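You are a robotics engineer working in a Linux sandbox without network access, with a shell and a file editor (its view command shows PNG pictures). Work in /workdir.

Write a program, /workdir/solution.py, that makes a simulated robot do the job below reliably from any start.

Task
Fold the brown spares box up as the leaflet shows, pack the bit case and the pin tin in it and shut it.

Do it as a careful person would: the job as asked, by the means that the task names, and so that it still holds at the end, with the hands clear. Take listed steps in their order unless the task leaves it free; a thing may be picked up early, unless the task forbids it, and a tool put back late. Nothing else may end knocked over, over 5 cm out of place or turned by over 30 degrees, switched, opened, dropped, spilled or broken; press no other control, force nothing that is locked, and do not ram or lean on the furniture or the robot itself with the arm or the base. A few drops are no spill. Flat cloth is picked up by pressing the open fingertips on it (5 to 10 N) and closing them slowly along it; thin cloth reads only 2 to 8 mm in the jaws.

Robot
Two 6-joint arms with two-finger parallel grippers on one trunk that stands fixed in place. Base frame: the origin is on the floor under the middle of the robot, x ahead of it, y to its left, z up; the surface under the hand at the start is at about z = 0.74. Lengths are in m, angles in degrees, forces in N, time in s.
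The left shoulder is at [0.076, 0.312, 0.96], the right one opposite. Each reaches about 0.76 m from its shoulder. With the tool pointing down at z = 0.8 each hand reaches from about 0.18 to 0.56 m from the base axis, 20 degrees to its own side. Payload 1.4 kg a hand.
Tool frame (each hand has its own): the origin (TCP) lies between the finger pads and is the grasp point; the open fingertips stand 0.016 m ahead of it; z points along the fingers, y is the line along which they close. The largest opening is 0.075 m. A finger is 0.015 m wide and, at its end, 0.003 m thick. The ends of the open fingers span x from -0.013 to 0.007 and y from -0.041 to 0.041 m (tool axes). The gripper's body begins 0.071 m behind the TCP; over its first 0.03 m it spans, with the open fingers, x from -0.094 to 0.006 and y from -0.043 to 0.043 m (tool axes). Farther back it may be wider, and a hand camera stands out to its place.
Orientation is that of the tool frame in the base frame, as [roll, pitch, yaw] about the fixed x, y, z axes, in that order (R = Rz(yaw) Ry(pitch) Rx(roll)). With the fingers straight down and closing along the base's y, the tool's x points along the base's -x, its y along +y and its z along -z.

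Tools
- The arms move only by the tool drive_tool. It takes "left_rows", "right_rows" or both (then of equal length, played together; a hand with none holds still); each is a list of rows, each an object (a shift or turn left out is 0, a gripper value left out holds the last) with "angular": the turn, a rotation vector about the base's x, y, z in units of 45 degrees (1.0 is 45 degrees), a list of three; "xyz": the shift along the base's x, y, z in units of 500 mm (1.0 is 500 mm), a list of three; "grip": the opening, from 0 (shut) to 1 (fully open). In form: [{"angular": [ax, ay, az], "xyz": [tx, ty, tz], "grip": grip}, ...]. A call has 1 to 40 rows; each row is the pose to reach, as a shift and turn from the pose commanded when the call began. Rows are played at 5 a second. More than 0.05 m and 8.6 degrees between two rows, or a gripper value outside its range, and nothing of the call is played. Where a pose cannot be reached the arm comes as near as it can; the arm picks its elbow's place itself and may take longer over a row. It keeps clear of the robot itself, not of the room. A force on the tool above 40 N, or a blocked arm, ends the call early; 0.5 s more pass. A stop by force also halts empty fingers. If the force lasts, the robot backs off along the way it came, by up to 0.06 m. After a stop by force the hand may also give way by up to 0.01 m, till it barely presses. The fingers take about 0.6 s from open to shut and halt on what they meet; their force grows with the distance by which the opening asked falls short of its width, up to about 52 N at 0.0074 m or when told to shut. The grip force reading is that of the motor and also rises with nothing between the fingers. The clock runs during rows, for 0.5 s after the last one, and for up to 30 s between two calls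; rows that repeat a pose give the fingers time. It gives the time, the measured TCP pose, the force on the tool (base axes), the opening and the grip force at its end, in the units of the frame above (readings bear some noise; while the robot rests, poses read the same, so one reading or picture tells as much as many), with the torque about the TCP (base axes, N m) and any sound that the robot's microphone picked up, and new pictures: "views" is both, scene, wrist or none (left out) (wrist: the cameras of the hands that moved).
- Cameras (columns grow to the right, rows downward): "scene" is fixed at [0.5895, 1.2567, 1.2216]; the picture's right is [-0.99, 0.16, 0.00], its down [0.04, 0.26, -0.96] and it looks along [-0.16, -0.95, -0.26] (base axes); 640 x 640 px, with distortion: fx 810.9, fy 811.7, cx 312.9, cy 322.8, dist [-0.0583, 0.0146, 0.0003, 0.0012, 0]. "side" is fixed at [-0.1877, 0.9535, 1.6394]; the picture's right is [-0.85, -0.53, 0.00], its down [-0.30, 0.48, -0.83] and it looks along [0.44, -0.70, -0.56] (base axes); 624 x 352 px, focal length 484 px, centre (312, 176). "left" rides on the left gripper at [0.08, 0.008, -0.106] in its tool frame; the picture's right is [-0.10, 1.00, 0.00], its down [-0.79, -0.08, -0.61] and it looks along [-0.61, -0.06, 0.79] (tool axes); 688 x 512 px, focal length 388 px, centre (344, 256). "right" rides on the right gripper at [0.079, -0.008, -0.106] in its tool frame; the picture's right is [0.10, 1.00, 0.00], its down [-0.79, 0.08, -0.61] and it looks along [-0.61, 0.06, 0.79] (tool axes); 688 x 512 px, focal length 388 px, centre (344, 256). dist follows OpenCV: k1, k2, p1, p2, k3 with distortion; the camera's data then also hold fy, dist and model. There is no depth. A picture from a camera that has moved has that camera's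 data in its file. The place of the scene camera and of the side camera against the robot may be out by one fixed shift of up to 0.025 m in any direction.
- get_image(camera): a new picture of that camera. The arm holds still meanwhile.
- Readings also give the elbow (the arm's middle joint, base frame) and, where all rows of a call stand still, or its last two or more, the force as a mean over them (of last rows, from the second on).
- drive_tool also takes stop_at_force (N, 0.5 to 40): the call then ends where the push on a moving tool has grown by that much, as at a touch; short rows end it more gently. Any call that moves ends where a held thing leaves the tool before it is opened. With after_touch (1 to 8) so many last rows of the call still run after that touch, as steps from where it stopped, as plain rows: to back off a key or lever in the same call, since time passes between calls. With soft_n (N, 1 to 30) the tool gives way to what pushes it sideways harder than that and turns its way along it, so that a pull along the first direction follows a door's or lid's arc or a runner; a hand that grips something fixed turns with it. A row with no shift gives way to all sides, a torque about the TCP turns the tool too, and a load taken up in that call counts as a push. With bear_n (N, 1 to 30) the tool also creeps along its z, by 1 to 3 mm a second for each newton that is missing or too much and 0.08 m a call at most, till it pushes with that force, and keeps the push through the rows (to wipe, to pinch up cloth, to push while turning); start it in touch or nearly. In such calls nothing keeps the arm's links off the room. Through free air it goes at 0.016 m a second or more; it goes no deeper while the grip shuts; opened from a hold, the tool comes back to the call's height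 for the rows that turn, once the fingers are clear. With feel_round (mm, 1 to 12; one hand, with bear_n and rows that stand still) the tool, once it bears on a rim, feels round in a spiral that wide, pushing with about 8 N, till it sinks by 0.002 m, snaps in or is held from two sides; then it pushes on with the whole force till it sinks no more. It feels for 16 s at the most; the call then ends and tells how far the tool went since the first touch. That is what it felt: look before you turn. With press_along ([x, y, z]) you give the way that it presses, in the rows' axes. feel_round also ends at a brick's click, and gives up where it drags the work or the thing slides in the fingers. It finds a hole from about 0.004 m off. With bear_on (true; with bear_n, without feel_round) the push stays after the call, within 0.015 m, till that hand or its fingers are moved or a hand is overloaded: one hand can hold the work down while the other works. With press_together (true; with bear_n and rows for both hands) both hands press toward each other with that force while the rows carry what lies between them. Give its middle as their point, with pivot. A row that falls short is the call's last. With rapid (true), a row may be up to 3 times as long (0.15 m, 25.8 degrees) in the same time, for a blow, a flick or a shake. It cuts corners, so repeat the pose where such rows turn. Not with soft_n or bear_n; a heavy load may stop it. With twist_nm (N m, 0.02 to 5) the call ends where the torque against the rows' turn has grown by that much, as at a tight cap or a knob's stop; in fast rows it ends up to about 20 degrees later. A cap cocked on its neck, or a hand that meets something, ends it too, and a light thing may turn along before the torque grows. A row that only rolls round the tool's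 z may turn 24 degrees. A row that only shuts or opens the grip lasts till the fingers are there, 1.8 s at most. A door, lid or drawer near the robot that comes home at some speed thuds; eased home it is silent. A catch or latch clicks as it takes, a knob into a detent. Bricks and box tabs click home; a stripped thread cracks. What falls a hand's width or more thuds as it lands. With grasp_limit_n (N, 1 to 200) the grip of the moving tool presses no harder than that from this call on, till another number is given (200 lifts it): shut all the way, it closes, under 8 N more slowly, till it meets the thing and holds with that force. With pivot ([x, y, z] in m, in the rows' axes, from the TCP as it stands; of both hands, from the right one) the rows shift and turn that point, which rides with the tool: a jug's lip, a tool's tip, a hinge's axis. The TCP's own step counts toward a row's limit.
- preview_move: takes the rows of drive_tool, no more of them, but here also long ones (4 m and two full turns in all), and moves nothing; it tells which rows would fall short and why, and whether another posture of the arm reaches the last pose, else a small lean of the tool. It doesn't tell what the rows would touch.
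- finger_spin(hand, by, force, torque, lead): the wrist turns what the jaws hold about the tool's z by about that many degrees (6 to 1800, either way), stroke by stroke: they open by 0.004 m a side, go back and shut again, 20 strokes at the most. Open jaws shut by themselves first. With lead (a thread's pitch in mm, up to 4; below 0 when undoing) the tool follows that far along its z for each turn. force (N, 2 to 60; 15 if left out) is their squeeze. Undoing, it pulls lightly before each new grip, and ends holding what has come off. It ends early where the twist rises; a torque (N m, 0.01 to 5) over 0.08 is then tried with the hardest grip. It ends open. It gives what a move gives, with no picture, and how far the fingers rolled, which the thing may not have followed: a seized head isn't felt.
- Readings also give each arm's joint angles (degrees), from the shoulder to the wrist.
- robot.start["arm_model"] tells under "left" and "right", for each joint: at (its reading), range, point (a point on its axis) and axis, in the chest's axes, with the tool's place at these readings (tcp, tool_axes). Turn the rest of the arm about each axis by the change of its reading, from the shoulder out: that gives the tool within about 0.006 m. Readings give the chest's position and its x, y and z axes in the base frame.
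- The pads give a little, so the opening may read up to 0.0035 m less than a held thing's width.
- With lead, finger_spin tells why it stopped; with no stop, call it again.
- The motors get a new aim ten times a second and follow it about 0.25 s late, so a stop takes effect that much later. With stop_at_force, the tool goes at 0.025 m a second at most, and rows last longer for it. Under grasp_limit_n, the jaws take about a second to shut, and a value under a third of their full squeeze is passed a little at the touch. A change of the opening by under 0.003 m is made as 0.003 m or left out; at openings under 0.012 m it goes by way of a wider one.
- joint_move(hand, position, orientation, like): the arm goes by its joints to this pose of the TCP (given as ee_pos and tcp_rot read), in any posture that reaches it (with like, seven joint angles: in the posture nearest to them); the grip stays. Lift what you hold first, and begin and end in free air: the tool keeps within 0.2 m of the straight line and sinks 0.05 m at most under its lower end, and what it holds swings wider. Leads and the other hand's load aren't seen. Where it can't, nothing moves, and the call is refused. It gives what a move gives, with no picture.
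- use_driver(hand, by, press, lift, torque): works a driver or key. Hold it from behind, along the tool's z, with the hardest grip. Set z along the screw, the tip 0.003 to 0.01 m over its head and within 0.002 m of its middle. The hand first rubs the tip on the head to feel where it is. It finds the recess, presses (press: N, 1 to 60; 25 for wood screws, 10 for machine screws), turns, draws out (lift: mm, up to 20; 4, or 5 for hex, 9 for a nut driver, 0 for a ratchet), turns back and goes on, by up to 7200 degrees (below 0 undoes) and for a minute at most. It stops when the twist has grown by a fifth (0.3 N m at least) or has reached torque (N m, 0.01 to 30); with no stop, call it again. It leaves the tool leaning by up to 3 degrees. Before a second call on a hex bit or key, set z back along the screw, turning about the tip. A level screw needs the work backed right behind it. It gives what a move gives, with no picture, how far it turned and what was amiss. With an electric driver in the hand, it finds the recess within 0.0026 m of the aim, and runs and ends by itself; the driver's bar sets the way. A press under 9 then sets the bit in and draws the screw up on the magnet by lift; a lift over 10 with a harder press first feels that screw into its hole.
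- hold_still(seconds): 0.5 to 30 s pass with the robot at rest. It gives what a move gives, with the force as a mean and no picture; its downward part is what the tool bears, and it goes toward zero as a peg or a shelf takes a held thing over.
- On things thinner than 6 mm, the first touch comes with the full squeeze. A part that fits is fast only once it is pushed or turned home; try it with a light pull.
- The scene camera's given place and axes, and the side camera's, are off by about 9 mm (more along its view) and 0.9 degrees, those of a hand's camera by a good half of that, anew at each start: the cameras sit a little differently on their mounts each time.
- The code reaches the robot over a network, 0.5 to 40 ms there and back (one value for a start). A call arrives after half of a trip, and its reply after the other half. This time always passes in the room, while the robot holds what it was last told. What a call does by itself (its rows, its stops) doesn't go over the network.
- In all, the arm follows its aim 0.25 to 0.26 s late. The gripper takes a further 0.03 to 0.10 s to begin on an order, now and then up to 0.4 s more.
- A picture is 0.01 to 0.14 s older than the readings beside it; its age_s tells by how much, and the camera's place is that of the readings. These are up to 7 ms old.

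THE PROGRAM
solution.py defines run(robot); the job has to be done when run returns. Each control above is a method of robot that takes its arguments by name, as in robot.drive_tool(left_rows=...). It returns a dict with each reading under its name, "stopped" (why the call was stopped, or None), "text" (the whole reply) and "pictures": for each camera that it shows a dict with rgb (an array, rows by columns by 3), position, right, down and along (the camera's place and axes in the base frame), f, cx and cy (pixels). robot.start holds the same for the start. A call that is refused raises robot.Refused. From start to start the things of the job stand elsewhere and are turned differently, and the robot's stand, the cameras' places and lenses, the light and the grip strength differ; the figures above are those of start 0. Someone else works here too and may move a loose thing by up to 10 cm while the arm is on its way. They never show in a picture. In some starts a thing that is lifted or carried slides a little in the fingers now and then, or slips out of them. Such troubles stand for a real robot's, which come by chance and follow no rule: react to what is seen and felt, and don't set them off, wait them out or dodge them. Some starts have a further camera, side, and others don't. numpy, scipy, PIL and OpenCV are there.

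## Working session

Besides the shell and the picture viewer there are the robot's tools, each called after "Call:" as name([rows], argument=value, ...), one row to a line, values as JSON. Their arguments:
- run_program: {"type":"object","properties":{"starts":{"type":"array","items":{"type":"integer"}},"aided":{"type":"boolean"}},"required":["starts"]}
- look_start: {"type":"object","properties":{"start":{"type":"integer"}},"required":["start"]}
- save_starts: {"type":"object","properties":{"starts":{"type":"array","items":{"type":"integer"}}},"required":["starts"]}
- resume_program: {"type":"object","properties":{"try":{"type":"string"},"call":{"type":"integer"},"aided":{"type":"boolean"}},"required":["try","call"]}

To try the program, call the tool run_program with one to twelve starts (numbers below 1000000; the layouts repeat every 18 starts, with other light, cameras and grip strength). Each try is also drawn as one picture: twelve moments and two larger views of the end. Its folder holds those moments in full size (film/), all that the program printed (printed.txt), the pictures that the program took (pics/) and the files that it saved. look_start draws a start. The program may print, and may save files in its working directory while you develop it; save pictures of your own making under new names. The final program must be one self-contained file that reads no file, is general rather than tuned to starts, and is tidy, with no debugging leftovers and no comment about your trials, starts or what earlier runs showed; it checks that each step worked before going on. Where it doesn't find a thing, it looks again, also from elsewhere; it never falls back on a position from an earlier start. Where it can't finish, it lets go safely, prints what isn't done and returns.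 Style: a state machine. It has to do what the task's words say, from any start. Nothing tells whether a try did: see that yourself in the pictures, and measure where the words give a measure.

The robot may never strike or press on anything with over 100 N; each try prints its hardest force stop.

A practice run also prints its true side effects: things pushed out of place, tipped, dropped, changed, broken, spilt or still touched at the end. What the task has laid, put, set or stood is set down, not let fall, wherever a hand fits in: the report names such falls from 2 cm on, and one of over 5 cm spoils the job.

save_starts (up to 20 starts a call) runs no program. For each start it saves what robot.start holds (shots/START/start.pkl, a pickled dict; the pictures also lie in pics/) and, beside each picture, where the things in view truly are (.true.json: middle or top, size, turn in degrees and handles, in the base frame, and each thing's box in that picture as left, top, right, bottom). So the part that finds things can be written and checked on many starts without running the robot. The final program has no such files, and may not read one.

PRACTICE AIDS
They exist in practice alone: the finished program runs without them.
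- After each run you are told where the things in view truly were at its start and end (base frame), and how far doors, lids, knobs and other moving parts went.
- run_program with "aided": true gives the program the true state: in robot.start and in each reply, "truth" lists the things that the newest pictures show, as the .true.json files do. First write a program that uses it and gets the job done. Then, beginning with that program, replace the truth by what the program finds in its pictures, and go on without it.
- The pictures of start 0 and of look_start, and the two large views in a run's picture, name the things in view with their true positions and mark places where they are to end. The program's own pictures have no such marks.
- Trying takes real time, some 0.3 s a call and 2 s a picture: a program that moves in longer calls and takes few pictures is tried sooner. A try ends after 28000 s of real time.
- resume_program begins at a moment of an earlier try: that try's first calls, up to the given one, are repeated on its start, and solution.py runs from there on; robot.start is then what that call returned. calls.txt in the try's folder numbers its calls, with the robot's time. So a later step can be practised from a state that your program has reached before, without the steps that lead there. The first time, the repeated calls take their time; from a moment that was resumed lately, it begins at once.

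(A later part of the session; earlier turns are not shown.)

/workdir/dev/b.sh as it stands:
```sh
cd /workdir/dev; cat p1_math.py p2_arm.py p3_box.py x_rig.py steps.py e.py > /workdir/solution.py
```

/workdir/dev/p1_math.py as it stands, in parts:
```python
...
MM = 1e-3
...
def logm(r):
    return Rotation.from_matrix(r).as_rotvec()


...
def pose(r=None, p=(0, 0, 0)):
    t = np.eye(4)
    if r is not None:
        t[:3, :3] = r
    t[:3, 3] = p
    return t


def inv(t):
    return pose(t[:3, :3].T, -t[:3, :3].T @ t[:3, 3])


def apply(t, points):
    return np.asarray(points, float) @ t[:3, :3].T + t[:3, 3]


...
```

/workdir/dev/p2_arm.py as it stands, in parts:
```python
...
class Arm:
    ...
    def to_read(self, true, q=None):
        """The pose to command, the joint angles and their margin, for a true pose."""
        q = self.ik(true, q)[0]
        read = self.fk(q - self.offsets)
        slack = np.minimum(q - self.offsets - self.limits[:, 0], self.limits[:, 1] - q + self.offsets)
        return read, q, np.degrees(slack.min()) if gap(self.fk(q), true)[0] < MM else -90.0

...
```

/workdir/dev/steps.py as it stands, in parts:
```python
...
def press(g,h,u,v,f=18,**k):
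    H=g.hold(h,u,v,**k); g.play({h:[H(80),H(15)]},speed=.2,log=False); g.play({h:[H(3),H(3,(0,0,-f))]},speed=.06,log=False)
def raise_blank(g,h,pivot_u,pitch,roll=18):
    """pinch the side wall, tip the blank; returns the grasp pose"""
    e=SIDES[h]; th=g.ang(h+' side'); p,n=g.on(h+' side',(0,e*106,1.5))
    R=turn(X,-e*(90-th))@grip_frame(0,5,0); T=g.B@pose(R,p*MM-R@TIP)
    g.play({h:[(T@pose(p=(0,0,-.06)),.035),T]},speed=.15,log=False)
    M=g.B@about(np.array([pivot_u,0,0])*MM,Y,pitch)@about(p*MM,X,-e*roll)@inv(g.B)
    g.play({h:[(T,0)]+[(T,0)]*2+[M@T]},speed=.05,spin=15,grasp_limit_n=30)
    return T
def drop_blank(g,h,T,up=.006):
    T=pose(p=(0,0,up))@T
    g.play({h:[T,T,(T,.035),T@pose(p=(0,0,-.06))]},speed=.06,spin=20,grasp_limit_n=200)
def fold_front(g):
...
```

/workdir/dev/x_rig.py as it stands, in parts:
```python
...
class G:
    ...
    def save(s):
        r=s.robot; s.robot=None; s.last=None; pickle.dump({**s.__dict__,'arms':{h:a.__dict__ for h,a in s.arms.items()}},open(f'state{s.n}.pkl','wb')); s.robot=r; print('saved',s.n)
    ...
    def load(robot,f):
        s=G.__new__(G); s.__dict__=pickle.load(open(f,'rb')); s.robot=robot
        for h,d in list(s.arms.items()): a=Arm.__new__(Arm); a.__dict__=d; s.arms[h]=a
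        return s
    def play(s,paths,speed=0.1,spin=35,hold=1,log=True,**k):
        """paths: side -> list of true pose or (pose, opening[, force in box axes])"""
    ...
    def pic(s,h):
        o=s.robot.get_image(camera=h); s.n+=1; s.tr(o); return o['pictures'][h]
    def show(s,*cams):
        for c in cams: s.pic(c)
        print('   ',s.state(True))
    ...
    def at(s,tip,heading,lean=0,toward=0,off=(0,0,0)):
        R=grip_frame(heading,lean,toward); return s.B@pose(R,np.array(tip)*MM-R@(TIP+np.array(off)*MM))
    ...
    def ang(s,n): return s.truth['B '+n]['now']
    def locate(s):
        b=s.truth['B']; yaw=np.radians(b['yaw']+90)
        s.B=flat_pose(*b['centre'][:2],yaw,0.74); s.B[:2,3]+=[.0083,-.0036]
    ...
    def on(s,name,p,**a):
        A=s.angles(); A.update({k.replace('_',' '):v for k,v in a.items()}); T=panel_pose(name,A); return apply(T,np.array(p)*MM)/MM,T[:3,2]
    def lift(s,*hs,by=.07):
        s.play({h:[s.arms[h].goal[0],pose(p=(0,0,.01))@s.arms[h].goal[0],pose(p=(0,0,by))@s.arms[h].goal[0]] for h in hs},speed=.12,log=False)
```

```bash
cd /workdir; cat dev/p3_box.py dev/x_rig.py dev/steps.py dev/e.py
```

```text
# ---------------------------------------------------------------- the box
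# Box frame: u toward the lid, v to the left, z up from the table; mm on the flat blank.

CARD = 3.0


def mirrored(half):
    return half + [(u, -v) for u, v in half[::-1]]


def blank():
    """Panel name -> (parent, point on the crease, axis of the crease, outline)."""
    panels = {
        "base": (None, None, None, mirrored([(-61.5, 91.5), (61.5, 91.5)])),
        "front": ("base", (-61.5, 0), Y, mirrored([(-104.6, 93.2), (-61.5, 93.2)])),
        "top": ("front", (-104.6, 0), Y, mirrored([(-111.3, 89.0), (-104.6, 89.4)])),
        "inner": ("top", (-111.3, 0), Y, mirrored([(-152.4, 33), (-155.4, 35), (-155.4, 66), (-152.4, 68),
                                                   (-152.4, 86.3), (-111.3, 89.0)])),
        "back": ("base", (61.5, 0), -Y, mirrored([(61.5, 91.8), (104.5, 91.8)])),
        "lid": ("back", (104.5, 0), -Y, mirrored([(104.5, 87.3), (218, 87.6)])),
        "flap": ("lid", (218, 0), -Y, mirrored([(218, 82.5), (253.1, 70.6)])),
    }
    for side, e in SIDES.items():
        for name, parent, point, axis, outline in (
                (" side", "base", (0, 91.5), e * X, [(-58.2, 91.5), (-58.2, 135), (58.2, 135), (58.2, 91.5)]),
                (" front ear", side + " side", (-58.2, 0), Y,
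                 [(-58.2, 95.1), (-114, 95.1), (-114, 123), (-93.8, 133.1), (-58.2, 133.1)]),
                (" back ear", side + " side", (58.2, 0), -Y,
                 [(58.2, 133), (89, 133), (108.9, 122.9), (108.9, 95), (58.2, 95)]),
                (" wing", "lid", (0, 87), e * X, [(110.6, 87), (112.6, 94.4), (118, 102.2), (129.4, 111.6),
                                                  (149.2, 122.3), (197.8, 122.3), (211.3, 87)])):
            panels[side + name] = (parent, (point[0], e * point[1]), axis, [(u, e * v) for u, v in outline][::e])
    return panels


PANELS = blank()
CREASES = [name for name in PANELS if name != "base"]


def panel_pose(name, angles):
    """The motion (m) that takes a panel from the flat blank to where the creases put it."""
    parent, point, axis, _ = PANELS[name]
    if parent is None:
        return np.eye(4)
    return panel_pose(parent, angles) @ about(np.r_[point, CARD / 2] * MM, axis, angles.get(name, 0))

import pickle, os, sys
np.set_printoptions(linewidth=200,suppress=True,precision=1)
sys.path.insert(0,'/workdir/dev')
TIP=np.array([-0.002,0,0.016])
class G:
    def __init__(s,robot):
        s.robot=robot; s.arms={h:Arm(robot.start,h) for h in SIDES}; s.last=robot.start; s.n=0; s.truth={}; s.tr(robot.start)
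    def tr(s,o):
        for t in o.get('truth') or []: s.truth[t['name'].replace('brown spares box','B')]=t
    def take(s,o):
        s.last=o; s.n+=1; s.tr(o)
        for a in s.arms.values(): a.take(o)
    def save(s):
        r=s.robot; s.robot=None; s.last=None; pickle.dump({**s.__dict__,'arms':{h:a.__dict__ for h,a in s.arms.items()}},open(f'state{s.n}.pkl','wb')); s.robot=r; print('saved',s.n)
    @staticmethod
    def load(robot,f):
        s=G.__new__(G); s.__dict__=pickle.load(open(f,'rb')); s.robot=robot
        for h,d in list(s.arms.items()): a=Arm.__new__(Arm); a.__dict__=d; s.arms[h]=a
        return s
    def play(s,paths,speed=0.1,spin=35,hold=1,log=True,**k):
        """paths: side -> list of true pose or (pose, opening[, force in box axes])"""
        n=max(len(p) for p in paths.values()); seq={h:[] for h in paths}
        cur={h:(getattr(s.arms[h],'goal',None) or (s.arms[h].aim,s.arms[h].grip,np.zeros(3))) for h in paths}
        for i in range(n):
            nxt={}
            for h,p in paths.items():
                w=p[min(i,len(p)-1)]; w=w if isinstance(w,tuple) else (w,None)
                nxt[h]=(cur[h][0] if w[0] is None else w[0],cur[h][1] if w[1] is None else w[1],s.B[:3,:3]@w[2] if len(w)>2 else np.zeros(3))
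            m=1
            for h in paths:
                d,a=gap(cur[h][0],nxt[h][0]); m=max(m,int(np.ceil(max(d/speed*5,a/spin*5,abs(cur[h][1]-nxt[h][1])/0.025,np.linalg.norm(cur[h][2]-nxt[h][2])/2.5)-1e-6)))
            for h in paths: seq[h]+=[(blend(cur[h][0],nxt[h][0],(j+1)/m),*[cur[h][e]+(nxt[h][e]-cur[h][e])*(j+1)/m for e in(1,2)]) for j in range(m)]
            cur=nxt
        for h in paths:
            a=s.arms[h]; q=a.q; out=[]; mm=99; a.goal=cur[h]
            for T,g,F in seq[h]:
                c,q,m=a.to_read(T,q); a.lead=np.clip(getattr(a,'lead',0)+2*(q-getattr(a,'lastq',q)),-.004,.004); a.lastq=q; out.append((a.loaded(q+a.lead,F,TIP+s.off.get(h,0)),g)); mm=min(mm,m)
            if mm<1: print('  !! margin',h,round(mm,1),np.degrees(q))
            seq[h]=out+[out[-1]]*hold
        N=len(next(iter(seq.values())))
        for i in range(0,N,40):
            rows={}
            for h in paths:
                c0=s.arms[h].command
                rows[h+'_rows']=[dict(xyz=list((c[:3,3]-c0[:3,3])/0.5),angular=list(np.degrees(logm(c[:3,:3]@c0[:3,:3].T))/45),grip=float(np.clip(g/MAX_OPENING,0,1))) for c,g in seq[h][i:i+40]]
            o=s.robot.drive_tool(**rows,**k); s.take(o)
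            for h in paths:
                a=s.arms[h]; a.command,a.grip=seq[h][i:i+40][-1]
                if o['stopped'] or 'out of reach' in o['text']: a.command=a.read; a.goal=None
            extra=[l for l in o['text'].split('\n') if not l.startswith(('t:','left_','right_','chest','head p','left joints allow','right joints allow','stops so far','stopped in'))]
            if extra or o['stopped']: print('  >>',o['stopped'],extra)
            if o['stopped']: s.show('scene'); raise SystemExit('stopped')
        if log:
            for h in paths:
                a=s.arms[h]; print(f'#{s.n}',h[0],'tips',*[apply(inv(s.B)@a.tool,TIP+[0,e*a.opening/2,0])*1000 for e in((-1,1) if a.opening>.006 else (0,))],'F',np.round(s.B[:3,:3].T@a.force).astype(int),'w',round(a.opening*1000,1),'gf',round(o[h+'_gripper_force']),s.state())
        return o
    def pic(s,h):
        o=s.robot.get_image(camera=h); s.n+=1; s.tr(o); return o['pictures'][h]
    def show(s,*cams):
        for c in cams: s.pic(c)
        print('   ',s.state(True))
    off={}
    seen={}
    def state(s,full=False):
        b=s.truth['B']; T=flat_pose(*b['centre'][:2],np.radians(b['yaw']+90),b['centre'][2]); T[:3,3]+=[.0083,-.0036,-.001]; d=inv(s.B)@T
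        o=' '.join(''.join(w[0] for w in k[2:].split())+'=%.0f'%t['now'] for k,t in sorted(s.truth.items()) if abs(t.get('now',0))>=2 and (round(t['now'])!=s.seen.get(k) or full))
        s.seen={k:round(t.get('now',0)) for k,t in s.truth.items()}
        if np.abs(d[:3,3]).max()>.0022 or abs(yaw_of(d))>.01 or b['tilt']: o+=' box %s %.0f t%s'%(np.round(d[:3,3]*1000),np.degrees(yaw_of(d)),b['tilt'])
        return o
    def at(s,tip,heading,lean=0,toward=0,off=(0,0,0)):
        R=grip_frame(heading,lean,toward); return s.B@pose(R,np.array(tip)*MM-R@(TIP+np.array(off)*MM))
    def jm(s,h,T):
        a=s.arms[h]; c=a.to_read(T)[0]
        o=s.robot.joint_move(hand=h,position=list(c[:3,3]),orientation=list(Rotation.from_matrix(c[:3,:3]).as_euler('xyz',degrees=True))); s.take(o); a.command=c
    def park(s,h): return pose(grip_frame(0,15),[0.22,SIDES[h]*0.40,0.98])
    def calibrate(s):
        import flat
        b=s.truth['B']; B=flat_pose(*b['centre'][:2],np.radians(b['yaw']+90),0.743); s.B=B.copy(); s.B[2,3]=0.74
        P,N,I=flat.samples(sp=2); obs=[]; rng=np.random.default_rng(0)
        s.play({h:[s.park(h)] for h in SIDES},speed=0.2,log=False)
        for h,a in s.arms.items():
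            V=[]
            for roll in (-100,-70,-35,0,35,70,100,0):
                for _ in range(500):
                    tgt=apply(B,[rng.uniform(-.03,.08),0,0]); head=np.degrees(np.arctan2(tgt[1]-a.sign*.3,tgt[0]-.06))
                    R=turn(Z,head)@turn(Y,-rng.uniform(0,30))@turn(X,rng.uniform(-25,25))@turn(Z,roll*a.sign)@DOWN
                    cam=tgt-R@[-.38,0,.92]*rng.uniform(.2,.3); p=cam-R@[.08,0,-.106]
                    if p[2]>0.8 and cam[2]>0.86 and p[1]*a.sign>-.08 and p[0]>.24 and a.ik(pose(R,p))[1]>3: V.append(pose(R,p)); break
            for T in V:
                s.play({h:[T]},speed=0.2,hold=2,log=False); p=s.pic(h)
                r=flat.fit(p,inv(camera_pose(p))@B,P,N,ret=True)
                if r is None or (abs(r[4])<1).mean()<0.85: print('bad view'); continue
                obs.append((h,a.ik(camera_pose(p)@inv(a.mount),a.q)[0],r[0]))
            s.play({h:[s.park(h)]},speed=0.2,log=False)
        def res(x):
            out=[]; Bx=B@flat_pose(*x[:3],0)
            for h,q,M in obs:
                a=s.arms[h]; y=x[3:].reshape(2,12)[int(h=='right')]
                E=M@inv(Bx)@a.fk(q+y[6:])@a.mount@twist(y[:6]); w=logm(E[:3,:3])
                out+=[(E[:3,3]+np.cross(w,[0,0,.15]))/5e-4,w/np.radians(.15)]
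            return np.r_[np.concatenate(out),x[:3]/[.01,.01,.03],x[3:]/np.tile([.004]*3+[.007]*3+[.01]*3+[.035]*3,2)]
        r=least_squares(res,np.zeros(27),x_scale=.01,max_nfev=8); x=r.x
        print('cal rms',r.fun[:6*len(obs)].std().round(2),x[:3]*1000)
        for a,y in zip(s.arms.values(),x[3:].reshape(2,12)): a.mount_error,a.offsets=y[:6],y[6:]; print(y[:3]*1000,np.degrees(y[3:]))
        s.B=s.B@flat_pose(*x[:3],0)
    def ang(s,n): return s.truth['B '+n]['now']
    def locate(s):
        b=s.truth['B']; yaw=np.radians(b['yaw']+90)
        s.B=flat_pose(*b['centre'][:2],yaw,0.74); s.B[:2,3]+=[.0083,-.0036]
    def hold(s,h,u,v,f=18,**k):
        e=SIDES[h]; return lambda z,F=None:(s.at((u,v,z),-e*k.get('head',25),k.get('lean',22),-e*k.get('to',65)),0,(0,0,0) if F is None else F)
    def side(s,h,u,v,z,lean=35,to=80,head=0):
        e=SIDES[h]; return s.at((u,e*v,z),head*e,lean,-e*to)
    def wait(s,t): s.take(s.robot.hold_still(seconds=t)); print('  wait',t,s.state())
    NAMES={'front':'front wall','top':'wall top','inner':'inner wall','back':'back wall','flap':'lid flap','left wing':'left lid wing','right wing':'right lid wing'}
    def angles(s): return {n:s.truth.get('B '+s.NAMES.get(n,n),{}).get('now',0) for n in CREASES}
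    def on(s,name,p,**a):
        A=s.angles(); A.update({k.replace('_',' '):v for k,v in a.items()}); T=panel_pose(name,A); return apply(T,np.array(p)*MM)/MM,T[:3,2]
    def lift(s,*hs,by=.07):
        s.play({h:[s.arms[h].goal[0],pose(p=(0,0,.01))@s.arms[h].goal[0],pose(p=(0,0,by))@s.arms[h].goal[0]] for h in hs},speed=.12,log=False)
OTHER={'left':'right','right':'left'}
def move_item(g,h,name,to,yaw_to=0):
    t=g.truth[name]; c=np.array(t['centre'][:2])+[.0083,-.0036]; yaw=(t['yaw']+90)%180-90
    def T(p,yaw,z): R=grip_frame(yaw,8,yaw); return pose(R,np.r_[p,.74+z]-R@TIP)
    g.play({h:[(T(c,yaw,.08),.07),T(c,yaw,.004)]},speed=.2,spin=40,log=False)
    g.play({h:[(None,.03)]},grasp_limit_n=25,hold=4)
    g.play({h:[T(c,yaw,.05),T(to,yaw_to,.05),T(to,yaw_to,.004)]},speed=.15,hold=2)
    g.play({h:[(None,.07),T(to,yaw_to,.09)]},grasp_limit_n=200,log=False)
def drag(g,goal,f=6):
    def P(h,B,z): 
        e=SIDES[h]; R=grip_frame(-e*15,15,-e*50); return pose(R,apply(B,[0,e*.112,z])-R@TIP)
    g.play({h:[(P(h,g.B,.07),0),P(h,g.B,.015)] for h in SIDES},speed=.2,log=False)
    g.play({h:[P(h,g.B,.003),(P(h,g.B,.003),0,(0,0,-f))] for h in SIDES},speed=.05)
    d=[apply(goal,[0,e*.112,0])-apply(g.B,[0,e*.112,0]) for e in (1,-1)]
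    g.play({h:[(P(h,goal,.003),0,g.B[:3,:3].T@(unit(x)*f*.5)+[0,0,-f])] for h,x in zip(SIDES,d)},speed=.05)
    g.play({h:[P(h,goal,.003),P(h,goal,.06)] for h in SIDES},speed=.1,log=False)
def pinch_lift(g,h,top=24,press=22,grip=15):
    e=SIDES[h]; vi=66; F=(0,0,-press)
    def P(vi,z,th,w):
        R=turn(X,e*th)@grip_frame(0,max(0,th-10)*.6-1,0); off=np.array([.003,-e*w/2*MM,0]); g.off={h:off}
        return g.B@pose(R,np.array([0,e*vi,z])*MM-R@(TIP+off))
    g.play({h:[(P(vi-2,70,-2,75),.075),P(vi-2,15,-4,75)]},speed=.15,log=False)
    g.play({h:[P(vi-2,4,-4,75),(P(vi-2,3,-4,75),.075,F)]},speed=.05)
    g.play({h:[(P(vi,3,-4,68),.05,F)]*2+[(P(vi,3,th,68),.05,F) for th in np.arange(-4,-.9,.5)]},speed=.05,grasp_limit_n=grip,hold=0)
    w0=g.arms[h].opening*1000; d0=w0-43.5; path=[]
    for a in np.arange(4,60,4):
        d=np.array([d0+43.5*np.cos(np.radians(a)),43.5*np.sin(np.radians(a))-1.5]); w=np.hypot(*d); th=np.degrees(np.arctan2(d[1],d[0]))
        if th>top: break
        path.append((P(vi,3,th,w),.05,F)); last=th
    g.play({h:path},speed=.08,spin=25,hold=3)
    g.play({h:[(P(vi,3,last,75),.075,F),P(vi,3,last,75),P(vi,10,last,75),P(vi,50,10,75)]},speed=.1,grasp_limit_n=200); g.off={}
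def fold_side(g,h,wait=4):
    o=OTHER[h]; e=SIDES[h]; H=g.hold(o,0,e*5); L=lambda v,z:g.side(h,0,v,z)
    g.play({h:[(g.side(h,0,130,70,15),0),L(152,25)],o:[H(80),H(20)]},speed=.2,log=False)
    g.play({o:[H(3),H(3,(0,0,-18))],h:[L(145,12),L(138,2.5)]},speed=.06)
    def arc(a,r=30,f=5):
        a=np.radians(a); return (L(91.5+r*np.cos(a)+3*np.sin(a),1.5+r*np.sin(a)-3*np.cos(a)),0,(0,-e*f*np.sin(a),f*np.cos(a)))
    g.play({h:[L(131,3),arc(12,38,1)]+[arc(a,max(30,40-a/5),min(5,a/8)) for a in range(20,136,8)]+[arc(138)]},speed=.05,hold=5*wait)
    g.play({h:[arc(a,f=0) for a in range(135,55,-15)]+[L(120,60)]},speed=.1)

def fold_ear(g,h,end,wait=3):
    e=SIDES[h]; k={'front':-1,'back':1}[end]; name=f'{h} {end} ear'
    def P(a,f=0,dz=0,r=36):
        p,n=g.on(name,(k*(58.2+r),e*108,-7),**{name:a})
        if k>0: return (g.at(p+[0,0,dz],e*45,12,-e*45),0,n*f)
        t=np.clip(a/135,0,1); return (g.at(p+[0,0,dz],-e*(110+15*t),30-18*t,-e*(105-60*t)),0,n*f)
    a0=-35 if k<0 else -25
    g.play({h:[P(a0,dz=60),P(a0)]},speed=.15,log=False)
    g.play({h:[P(a,3*(a>0)) for a in list(range(a0,136,12))+[138]]},speed=.07,hold=5*wait)
    g.play({h:[P(a) for a in range(135,44,-15)]+[P(45,dz=60)]},speed=.12)
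def press(g,h,u,v,f=18,**k):
    H=g.hold(h,u,v,**k); g.play({h:[H(80),H(15)]},speed=.2,log=False); g.play({h:[H(3),H(3,(0,0,-f))]},speed=.06,log=False)
def raise_blank(g,h,pivot_u,pitch,roll=18):
    """pinch the side wall, tip the blank; returns the grasp pose"""
    e=SIDES[h]; th=g.ang(h+' side'); p,n=g.on(h+' side',(0,e*106,1.5))
    R=turn(X,-e*(90-th))@grip_frame(0,5,0); T=g.B@pose(R,p*MM-R@TIP)
    g.play({h:[(T@pose(p=(0,0,-.06)),.035),T]},speed=.15,log=False)
    M=g.B@about(np.array([pivot_u,0,0])*MM,Y,pitch)@about(p*MM,X,-e*roll)@inv(g.B)
    g.play({h:[(T,0)]+[(T,0)]*2+[M@T]},speed=.05,spin=15,grasp_limit_n=30)
    return T
def drop_blank(g,h,T,up=.006):
    T=pose(p=(0,0,up))@T
    g.play({h:[T,T,(T,.035),T@pose(p=(0,0,-.06))]},speed=.06,spin=20,grasp_limit_n=200)
def fold_front(g):
    L=lambda u,v,z:g.at((u,v,z),0,40,-85)
    g.play({'left':[(L(-125,125,70),0),L(-125,112,5)]},speed=.2,log=False)
    T=raise_blank(g,'right',253,5); g.pic('left')
    print(g.truth['B'],g.truth['B inner wall'])
    g.play({'left':[L(-125,76,4)]},speed=.08)
    drop_blank(g,'right',T); g.pic('left'); g.locate()
    press(g,'right',0,-10,24); g.locate()
    def arc(a):
        t=np.radians(a); r=62; b=4+12*np.sin(t); f=min(6,a/10+1)
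        return (L(-61.5-r*np.cos(t)-b*np.sin(t),76,1.5+r*np.sin(t)-b*np.cos(t)),0,(f*np.sin(t),0,f*np.cos(t)))
    g.play({'left':[arc(a) for a in range(10,51,8)]},speed=.06)
    g.play({'left':[arc(a) for a in range(58,99,8)]},speed=.06,hold=10); g.pic('left')
    g.play({'left':[arc(a)[0] for a in range(90,39,-10)]+[L(-115,120,60)]},speed=.1)
def run(robot):
    g=G.load(robot,'/workdir/runs/026_start1/state121.pkl'); g.locate()
    fold_front(g); g.pic('left')
    g.show('scene'); g.save()
```

```bash
cd /workdir; ls runs | tail -5; ls runs/027_start1 runs/027_start1/pics runs/026_start1/pics | tail -50; cat runs/027_start1/printed.txt; cat dev/flat.py dev/mont.py; cat shots/1/pics/*scene*.true.json | head -c 5000
```

```text
023_start1
024_start1
025_start1
026_start1
027_start1
runs/026_start1/pics:
133_scene.json
133_scene.png
145_left.json
145_left.png
156_right.json
156_right.png
157_scene.json
157_scene.png

runs/027_start1:
calls.txt
film
film.png
pics
printed.txt
solution.py
state136.pkl

runs/027_start1/pics:
159_scene.json
159_scene.png
163_left.json
163_left.png
166_left.json
166_left.png
172_left.json
172_left.png
174_left.json
174_left.png
175_scene.json
175_scene.png
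  >> None ["left hand out of reach, approached as far as the arm can: row 7 (row 7: the arm would meet the robot's body; short by 0.033 m and 0.0 degrees)"]
#124 r tips [  2.5 -96.8  35.4] F [1 1 0] w 2.4 gf 34 rs=60 box [ 1.  2. 21.] 1 t5
{'name': 'brown spares box', 'centre': [0.37, 0.05, 0.762], 'size': [0.183, 0.123, 0.003], 'yaw': -89.0, 'tilt': 5, 'foot_top_z': [0.753, 0.771]} {'name': 'brown spares box inner wall', 'centre': [0.238, 0.048, 0.774], 'handles': [[0.224, 0.048, 0.775]], 'moves': 'turns', 'axis': [-0.01, 1.0, -0.02], 'pivot': [0.259, 0.049, 0.772], 'now': 0.9, 'shut_open': [90.0, 0.0]}
  >> None ["left hand out of reach, approached as far as the arm can: row 1 (row 1: the arm would meet the robot's body; short by 0.014 m and 0.0 degrees)"]
#126 l tips [-126.5  119.5   37.6] F [1 1 1] w 0.0 gf 40  box [ 1.  2. 21.] 1 t5
#127 r tips [  -6.1 -124.8   75.1] [ -5.9 -90.5  82.1] F [ 0  0 -1] w 35.0 gf 0 rfe=89 rs=76
  >> None ["left hand out of reach, approached as far as the arm can: row 1 (row 1: the arm would meet the robot's body; short by 0.011 m and 1.0 degrees)"]
#131 l tips [-127.6  120.5   37.6] F [0 1 2] w 0.0 gf 39 
#132 l tips [-25.4  75.4  71. ] F [-1  0  0] w 0.0 gf 40 
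  >> None ["left hand out of reach, approached as far as the arm can: row 8 (row 8: the arm would meet the robot's body; short by 0.007 m and 0.0 degrees)"]
#134 l tips [-112.5   74.6   37.1] F [2 1 2] w 0.0 gf 40 
    lbe=85 lfe=84 ls=78 rbe=82 rfe=89 rs=76
saved 136
import sys; sys.path.insert(0,'dev')
from kin import *; from lib0 import Rx,Ry,Rz,DOWN,rpy
import pickle,cv2
from scipy.ndimage import map_coordinates, gaussian_filter1d
def camT(p):
    U,_,V=np.linalg.svd(np.array([p['right'],p['down'],p['along']]).T); return T_(U@V,p['position'])
HALF=np.array([(-152.4,0),(-152.4,33),(-155.4,35),(-155.4,66),(-152.4,68),(-152.4,86.3),(-104.6,89.4),(-104.6,93.4),(-61.5,93.0),(-58.2,95.1),(-114,95.1),(-114,123),(-93.8,133.1),(-58.2,133.1),(-58.2,135),(58.2,135),(58.2,133),(89,133),(108.9,122.9),(108.9,95),(58.2,95),(61.5,91.8),(104.5,91.8),(104.5,87.3),(110.6,87.3),(112.6,94.4),(118,102.2),(129.4,111.6),(149.2,122.3),(197.8,122.3),(211.1,87.9),(218,87.9),(218.5,82.4),(253.1,70.6),(253.1,0)])
SLOT=np.array([(-56.8,32.3),(-52.5,32.3),(-52.5,69.2),(-56.8,69.2),(-56.8,32.3)])
def samples(half=HALF,slot=SLOT,sp=3):
    P=[];N=[];I=[]
    for j,poly in enumerate((half,slot)):
        for i,(a,b) in enumerate(zip(poly[:-1],poly[1:])):
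            L=np.linalg.norm(b-a)
            if L<7: continue
            n=int((L-3)/sp)+1; t=(b-a)/L
            for s in np.linspace(2,L-2,n):
                for m in (1,-1):
                    P.append((a+t*s)*[1,m]); N.append(np.array([-t[1],t[0]])*[1,m]); I.append(j*100+i)
    z=np.zeros((len(P),1))
    return np.hstack([P,z])/1000,np.hstack([N,z]),np.array(I)
def proj(p,X): return X[...,:2]/X[...,2:]*p['f']+[p['cx'],p['cy']]
def fit(p,M,P,N,ranges=(40,30,20,12,8,5,3,3),ret=False):
    """M: box (top face) in camera"""
    im=p['rgb'].astype('f4'); sm=cv2.GaussianBlur(im,(0,0),0.7)
    ch=cv2.GaussianBlur((sm[...,0]-sm[...,1])/(sm.sum(2)+30),(0,0),1.0)*1000
    dark=cv2.dilate(cv2.morphologyEx((sm.max(2)<85).astype('u1'),cv2.MORPH_OPEN,np.ones((7,7))),np.ones((9,9)))
    for r in ranges:
        X=P@M[:3,:3].T+M[:3,3]; x=proj(p,X)
        t=proj(p,X+np.cross([0,0,1],N)@M[:3,:3].T*1e-3)-x; n=np.c_[t[:,1],-t[:,0]]; n/=np.linalg.norm(n,axis=1)[:,None]
        n*=np.sign(((proj(p,X+N@M[:3,:3].T*1e-3)-x)*n).sum(1))[:,None]
        s=np.arange(-r-1,r+1.01,0.5); Q=x[:,None]+s[None,:,None]*n[:,None]
        F=ch if r>8 else sm[...,0]
        prof=map_coordinates(F,[Q[...,1],Q[...,0]],order=1,mode='nearest')
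        g=prof[:,:-4]-prof[:,4:]; ss=s[2:-2]
        i=np.clip((g*np.exp(-0.5*(ss/r)**2)).argmax(1),1,len(ss)-2); k=np.arange(len(i))
        a,b,c=g[k,i-1],g[k,i],g[k,i+1]; d=ss[i]+0.5*np.clip(0.5*(a-c)/np.minimum(a-2*b+c,-1e-6),-1,1)
        y=x+d[:,None]*n
        ok=(X[:,2]>0.03)&(y[:,0]>3)&(y[:,0]<684)&(y[:,1]>3)&(y[:,1]<508)&(b>(25 if r>8 else 15))
        ok[ok]&=dark[y[ok,1].astype(int),y[ok,0].astype(int)]==0
        if ok.sum()<20: return None
        for it in range(6):
            X=P[ok]@M[:3,:3].T+M[:3,3]; e=((y[ok]-proj(p,X))*n[ok]).sum(1)
            G=p['f']/X[:,2:]*np.c_[n[ok],-(n[ok]*X[:,:2]).sum(1)/X[:,2]]
            J=np.hstack([G,np.cross(X,G)]); w=1/(1+(e/(max(r/6,0.5)))**2)
            H=J.T@(J*w[:,None])+np.diag([1e4]*3+[1e3]*3)*(r>8)
            dx=np.linalg.solve(H,J.T@(w*e)); M=T_(rv(dx[3:]),dx[:3])@M
    inl=np.abs(e)<1
    if ret: return M,ok,y,n,e,H
    return M,inl.sum(),ok.sum(),np.sqrt(np.mean(e[inl]**2))
def rect(p,M,S=4000):
    us=np.arange(-0.165,0.26,1/S); vs=np.arange(0.145,-0.14501,-1/S)
    U,V=np.meshgrid(us,vs); X=np.stack([U,V,0*U,0*U+1],-1)@M.T
    return cv2.remap(p['rgb'],(X[...,0]/X[...,2]*p['f']+p['cx']).astype('f4'),(X[...,1]/X[...,2]*p['f']+p['cy']).astype('f4'),cv2.INTER_CUBIC),X[...,2]
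import sys,glob,cv2,numpy as np
# usage: mont.py run pattern first last cols scale [x0 y0 x1 y1]
run=sorted(glob.glob(f'/workdir/runs/{sys.argv[1]}*'))[-1] if sys.argv[1]!='-' else sorted(glob.glob('/workdir/runs/*'))[-1]
fs=sorted(glob.glob(f'{run}/{sys.argv[2]}'))
fs=eval(f'fs[{sys.argv[3]}]') if ':' in sys.argv[3] else [fs[int(i)] for i in sys.argv[3].split(',')]
cols=int(sys.argv[4]); sc=float(sys.argv[5]); ims=[]
for f in fs:
    im=cv2.imread(f)
    if len(sys.argv)>6: x0,y0,x1,y1=map(int,sys.argv[6:10]); im=im[y0:y1,x0:x1]
    im=cv2.resize(im,None,fx=sc,fy=sc,interpolation=cv2.INTER_CUBIC if sc>1 else cv2.INTER_AREA)
    cv2.putText(im,f.split('/')[-1][:-4],(3,14),0,0.5,(0,0,255),1); ims.append(im)
h=max(i.shape[0] for i in ims); w=max(i.shape[1] for i in ims); W=np.zeros((h*((len(ims)+cols-1)//cols),w*cols,3),'u1')
for i,im in enumerate(ims): W[i//cols*h:i//cols*h+im.shape[0],i%cols*w:i%cols*w+im.shape[1]]=im
cv2.imwrite('/tmp/v.png',W)
{"time_s": 0.0, "things": [{"name": "brown spares box", "centre": [0.407, -0.049, 0.741], "size": [0.183, 0.123, 0.003], "yaw": -94.0, "tilt": 0, "foot_top_z": [0.74, 0.743], "box": [252, 286, 335, 340]}, {"name": "bit case", "centre": [0.448, -0.266, 0.749], "size": [0.074, 0.046, 0.018], "yaw": -175.0, "tilt": 0, "foot_top_z": [0.74, 0.758], "box": [362, 268, 390, 299]}, {"name": "brown spares box inside", "top": [0.409, -0.049, 0.743], "size": [0.156, 0.086], "yaw": -94.0}, {"name": "pin tin", "centre": [0.47, 0.129, 0.749], "size": [0.062, 0.042, 0.018], "yaw": 23.0, "tilt": 0, "foot_top_z": [0.74, 0.758], "box": [202, 287, 228, 315]}, {"name": "brown spares box right front ear", "centre": [0.315, -0.157, 0.741], "handles": [[0.294, -0.151, 0.741]], "moves": "turns", "axis": [0.06, 1.0, 0.0], "pivot": [0.342, -0.159, 0.741],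 "now": -0.0, "shut_open": [90.0, 0.0], "box": [335, 329, 354, 353]}, {"name": "brown spares box right side", "centre": [0.4, -0.162, 0.741], "moves": "turns", "axis": [-1.0, 0.06, 0.0], "pivot": [0.401, -0.141, 0.741], "now": 0.0, "shut_open": [90.0, 0.0], "box": [327, 285, 352, 331]}, {"name": "brown spares box right back ear", "centre": [0.482, -0.167, 0.741], "handles": [[0.501, -0.164, 0.741]], "moves": "turns", "axis": [-0.06, -1.0, 0.0], "pivot": [0.458, -0.167, 0.741], "now": 0.0, "shut_open": [90.0, 0.0], "box": [326, 270, 343, 288]}, {"name": "brown spares box front wall", "centre": [0.324, -0.044, 0.741], "moves": "turns", "axis": [0.06, 1.0, 0.0], "pivot": [0.346, -0.045, 0.741], "now": -0.0, "shut_open": [90.0, 0.0], "box": [254, 331, 337, 359]}, {"name": "brown spares box wall top", "centre": [0.299, -0.042, 0.741], "moves": "turns", "axis": [0.06, 1.0, 0.0], "pivot": [0.303, -0.043, 0.741], "now": -0.0, "shut_open": [90.0, 0.0], "box": [258, 350, 336, 361]}, {"name": "brown spares box inner wall", "centre": [0.275, -0.041, 0.741], "handles": [[0.262, -0.04, 0.741]], "moves": "turns", "axis": [0.06, 1.0, 0.0], "pivot": [0.296, -0.042, 0.741], "now": 0.0, "shut_open": [90.0, 0.0], "box": [258, 352, 337, 379]}, {"name": "brown spares box back wall", "centre": [0.49, -0.055, 0.741], "moves": "turns", "axis": [-0.06, -1.0, 0.0], "pivot": [0.469, -0.053, 0.741], "now": -0.0, "shut_open": [90.0, 0.0], "box": [252, 272, 327, 294]}, {"name": "brown spares box right lid wing", "centre": [0.564, -0.162, 0.741], "handles": [[0.573, -0.174, 0.741]], "moves": "turns", "axis": [-1.0, 0.06, 0.0], "pivot": [0.563, -0.146, 0.741], "now": 0.0, "shut_open": [90.0, 0.0], "box": [317, 240, 334, 271]}, {"name": "brown spares box left front ear", "centre": [0.329, 0.069, 0.741],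 "handles": [[0.308, 0.061, 0.741]], "moves": "turns", "axis": [0.06, 1.0, 0.0], "pivot": [0.356, 0.068, 0.741], "now": -0.0, "shut_open": [90.0, 0.0], "box": [237, 339, 255, 364]}, {"name": "brown spares box lid", "centre": [0.568, -0.06, 0.741], "moves": "turns", "axis": [-0.06, -1.0, 0.0], "pivot": [0.511, -0.056, 0.741], "now": -0.0, "shut_open": [90.0, 0.0], "box": [252, 237, 323, 280]}, {"name": "brown spares box left side", "centre": [0.414, 0.064, 0.741], "moves": "turns", "axis": [1.0, -0.06, 0.0], "pivot": [0.413, 0.042, 0.741], "now": 0.0, "shut_open": [90.0, 0.0], "box": [235, 295, 255, 342]}, {"name": "box leaflet", "centre": [0.533, -0.546, 0.873], "size": [0.42, 0.193, 0.265], "yaw": -94.0, "tilt": 0, "foot_top_z": [0.74, 1.005], "box": [384, 131, 604, 280]}]}
```

View /workdir/start0/pics/000_side.png

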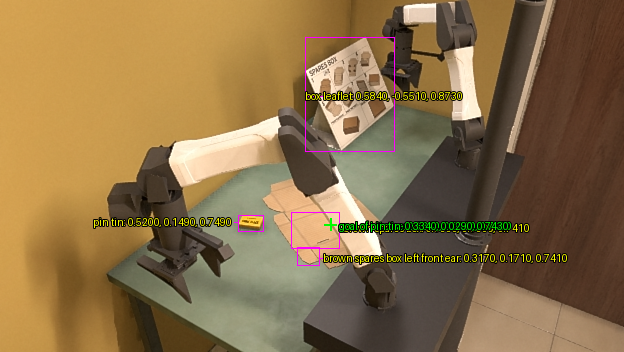

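```bash
cd /workdir; cat > dev/e.py <<'EOF'
def probe(g,h,T):
    a=g.arms[h]; c,q,m=a.to_read(T); c0=a.command
    o=g.robot.preview_move(**{h+'_rows':[dict(xyz=list((c[:3,3]-c0[:3,3])/0.5),angular=list(np.degrees(logm(c[:3,:3]@c0[:3,:3].T))/45),grip=0)]})
    return o['text'],m
def run(robot):
    g=G.load(robot,'/workdir/runs/026_start1/state121.pkl'); g.locate(); print(g.B[:3,3])
    g.play({'left':[(g.at((-100,125,70),-20,35,-85),0)]},speed=.2,log=False)
    first=True
    for head in (0,-20,-40,-60,30,60):
      for lean in (30,40):
        out=''
        for u in (-150,-135,-120,-105,-90):
            t,m=probe(g,'left',g.at((u,80,4),head,lean,-85))
            if first: print(t); first=False
            out+=' %d:%s'%(u,'B' if 'body' in t else 'x' if 'short by' in t else 'ok')
        print(head,lean,out,round(m))
    for lean in (15,30,45):
        out=''
        for u in (-170,-150,-135,-120,-105,-90):
            t,m=probe(g,'left',g.at((u,30,10),-90,lean,0))
            out+=' %d:%s'%(u,'B' if 'body' in t else 'x' if 'short by' in t else 'ok')
        print('front',lean,out,round(m))
EOF
sh dev/b.sh
```

```text
(no output)
```

Call:
resume_program(try="026_start1", call=121, aided=true)

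```text
start 1: the program ran to its end; ended at 304 s after 79 calls; force stops 0; side effects: none; picture: runs/028_start1/film.png
truly, at the start (base frame, m): brown spares box middle [0.407, -0.049, 0.741], turned -94.0 degrees; bit case middle [0.448, -0.266, 0.749], turned -175.0 degrees; brown spares box inside top [0.409, -0.049, 0.743], turned -94.0 degrees; pin tin middle [0.47, 0.129, 0.749], turned 23.0 degrees; brown spares box right front ear middle [0.315, -0.157, 0.741], turned to -0.0 degrees (shut 90.0, open 0.0); brown spares box right side middle [0.4, -0.162, 0.741], turned to 0.0 degrees (shut 90.0, open 0.0); brown spares box right back ear middle [0.482, -0.167, 0.741], turned to 0.0 degrees (shut 90.0, open 0.0); brown spares box front wall middle [0.324, -0.044, 0.741], turned to -0.0 degrees (shut 90.0, open 0.0); brown spares box wall top middle [0.299, -0.042, 0.741], turned to -0.0 degrees (shut 90.0, open 0.0); brown spares box inner wall middle [0.275, -0.041, 0.741], turned to 0.0 degrees (shut 90.0, open 0.0); brown spares box back wall middle [0.49, -0.055, 0.741], turned to -0.0 degrees (shut 90.0, open 0.0); brown spares box right lid wing middle [0.564, -0.162, 0.741], turned to 0.0 degrees (shut 90.0, open 0.0); brown spares box left front ear middle [0.329, 0.069, 0.741], turned to -0.0 degrees (shut 90.0, open 0.0); brown spares box lid middle [0.568, -0.06, 0.741], turned to -0.0 degrees (shut 90.0, open 0.0); brown spares box left side middle [0.414, 0.064, 0.741], turned to 0.0 degrees (shut 90.0, open 0.0); box leaflet middle [0.533, -0.546, 0.873], turned -94.0 degrees
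truly, at the end (base frame, m): brown spares box middle [0.369, 0.048, 0.741], turned -90.0 degrees; bit case middle [0.448, -0.266, 0.749], turned -175.0 degrees; brown spares box inside top [0.371, 0.048, 0.743], turned -90.0 degrees; pin tin middle [0.29, 0.331, 0.749], turned 0.0 degrees; brown spares box right side middle [0.369, -0.048, 0.763], turned to 78.1 degrees (shut 90.0, open 0.0); brown spares box left front ear middle [0.308, 0.117, 0.768], turned to 84.4 degrees (shut 90.0, open 0.0); brown spares box right front ear middle [0.311, -0.022, 0.768], turned to 89.5 degrees (shut 90.0, open 0.0); brown spares box right back ear middle [0.431, -0.024, 0.767], turned to 82.2 degrees (shut 90.0, open 0.0); brown spares box left side middle [0.369, 0.144, 0.763], turned to 77.8 degrees (shut 90.0, open 0.0); brown spares box wall top middle [0.261, 0.047, 0.742], turned to -0.2 degrees (shut 90.0, open 0.0); brown spares box front wall middle [0.286, 0.047, 0.742], turned to 0.0 degrees (shut 90.0, open 0.0); brown spares box inner wall middle [0.236, 0.047, 0.742], turned to 0.9 degrees (shut 90.0, open 0.0); brown spares box left back ear middle [0.429, 0.12, 0.768], turned to 84.7 degrees (shut 90.0, open 0.0); brown spares box back wall middle [0.452, 0.048, 0.742], turned to 0.1 degrees (shut 90.0, open 0.0); brown spares box right lid wing middle [0.533, -0.055, 0.742], turned to 0.0 degrees (shut 90.0, open 0.0); brown spares box lid middle [0.53, 0.048, 0.742], turned to -0.1 degrees (shut 90.0, open 0.0)
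truly, parts that move: brown spares box right front ear turns from 90 (shut) to 0 (open) degrees: -0 at the start, -0 to 89.5 on the way, 89.5 at the end; brown spares box right side turns from 90 (shut) to 0 (open) degrees: 0 at the start, 0 to 78.1 on the way, 78.1 at the end; brown spares box right back ear turns from 90 (shut) to 0 (open) degrees: 0 at the start, 0 to 82.2 on the way, 82.2 at the end; brown spares box front wall turns from 90 (shut) to 0 (open) degrees: -0 at the start, -0 to -0 on the way, 0 at the end; brown spares box wall top turns from 90 (shut) to 0 (open) degrees: -0 at the start, -0.2 to -0 on the way, -0.2 at the end; brown spares box inner wall turns from 90 (shut) to 0 (open) degrees: 0 at the start, 0 to 0.9 on the way, 0.9 at the end; brown spares box back wall turns from 90 (shut) to 0 (open) degrees: -0 at the start, -0 to 0.1 on the way, 0.1 at the end; brown spares box right lid wing turns from 90 (shut) to 0 (open) degrees: 0 at the start, 0 to 0 on the way, 0 at the end
[0.4 0.  0.7]
left hand would fall short: row 1 (row 1: the arm would meet the robot's body; short by 0.038 m and 8.0 degrees; no clear posture reaches the last pose from here; it does with the tool turned by [10.0, 9.0, -5.0] degrees about the base axes)
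0 30  -150:B -135:B -120:B -105:B -90:ok 37
0 40  -150:B -135:B -120:B -105:B -90:ok 34
-20 30  -150:B -135:B -120:B -105:ok -90:ok 37
-20 40  -150:B -135:B -120:B -105:B -90:ok 33
-40 30  -150:B -135:B -120:ok -105:ok -90:ok 36
-40 40  -150:B -135:B -120:B -105:ok -90:ok 31
-60 30  -150:B -135:ok -120:ok -105:ok -90:ok 34
-60 40  -150:B -135:ok -120:ok -105:ok -90:ok 29
30 30  -150:ok -135:ok -120:ok -105:ok -90:ok 34
30 40  -150:B -135:B -120:B -105:ok -90:ok 33
60 30  -150:ok -135:ok -120:ok -105:ok -90:ok 30
60 40  -150:ok -135:ok -120:ok -105:ok -90:ok 29
front 15  -170:B -150:B -135:ok -120:ok -105:ok -90:ok 51
front 30  -170:B -150:B -135:B -120:ok -105:ok -90:ok 42
front 45  -170:B -150:B -135:B -120:B -105:B -90:B 37
```

```bash
cd /workdir; python3 - <<'EOF'
s=open('dev/steps.py').read()
s=s[:s.index('def fold_front')]
s+='''def fold_front(g):
    L=lambda u,v,z:g.at((u,v,z),35,35,-85)
    g.play({'left':[(L(-120,125,70),0),L(-120,112,6)]},speed=.2,log=False)
    T=raise_blank(g,'right',253,5)
    g.play({'left':[L(-120,76,5)]},speed=.08)
    drop_blank(g,'right',T); g.pic('left'); g.locate()
    press(g,'right',5,-50,24); g.locate()
    def arc(a):
        t=np.radians(a); r=58; b=4+12*np.sin(t); f=min(6,a/10+1)
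        return (L(-61.5-r*np.cos(t)-b*np.sin(t),76,1.5+r*np.sin(t)-b*np.cos(t)),0,(f*np.sin(t),0,f*np.cos(t)))
    g.play({'left':[arc(a) for a in range(10,51,8)]},speed=.06)
    g.play({'left':[arc(a) for a in range(58,99,8)]},speed=.06,hold=10); g.pic('left')
    g.play({'left':[arc(a)[0] for a in range(90,39,-10)]+[L(-125,120,60)]},speed=.1)
def roll(g,v=20,d=29):
    def P(th,phi,lean,f=8,w=None,out=0):
        p,n=g.on('inner',(-111.3-d,v,-out-3*max(0,np.cos(np.radians(phi)))),front=th,top=phi/2,inner=phi/2)
        l=np.radians(lean)
        if w is None: w=(p[0]+63.5)/np.cos(l)
        F=n*f
        if phi>90: F[0]=0
        return (g.at(p,-90,lean,0,off=(0,-w/2,0)),w*MM,F)
    th=g.ang('front wall'); a=P(th-8,0,32,0,50,8)
    print(apply(inv(g.B)@a[0],[0,-.025,.016])*1000)
    g.play({'left':[(pose(p=(0,0,.05))@a[0],.05),a]},speed=.12,log=False)
    g.play({'left':[P(t,0,32,(t-th)/12,50) for t in np.linspace(th,90,6)]},speed=.06)
    g.play({'left':[P(90,f,32-f/8,4+f/12,50) for f in range(10,61,10)]},speed=.06)
    g.play({'left':[P(90,70,23,9,48),P(90,80,22,9,46),P(90,90,20,9,44),P(90,100,18,10),P(90,110,16,10)]},speed=.05); g.pic('left')
    g.play({'left':[P(90,f,(180-f)*.22,11) for f in range(120,151,10)]},speed=.04); g.pic('left')
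    g.play({'left':[P(90,f,(180-f)*.22,11) for f in range(160,181,10)]},speed=.03)
    g.play({'left':[(None,0,(0,0,-5))]},hold=5); g.pic('left')
    g.play({'left':[(None,.04)]}); g.lift('left')
'''
open('dev/steps.py','w').write(s)
EOF
cat > dev/e.py <<'EOF'
def run(robot):
    g=G.load(robot,'/workdir/runs/026_start1/state121.pkl'); g.locate()
    fold_front(g); g.show('scene'); g.save()
    roll(g); g.show('scene'); g.save()
EOF
sh dev/b.sh
```

```text
(no output)
```

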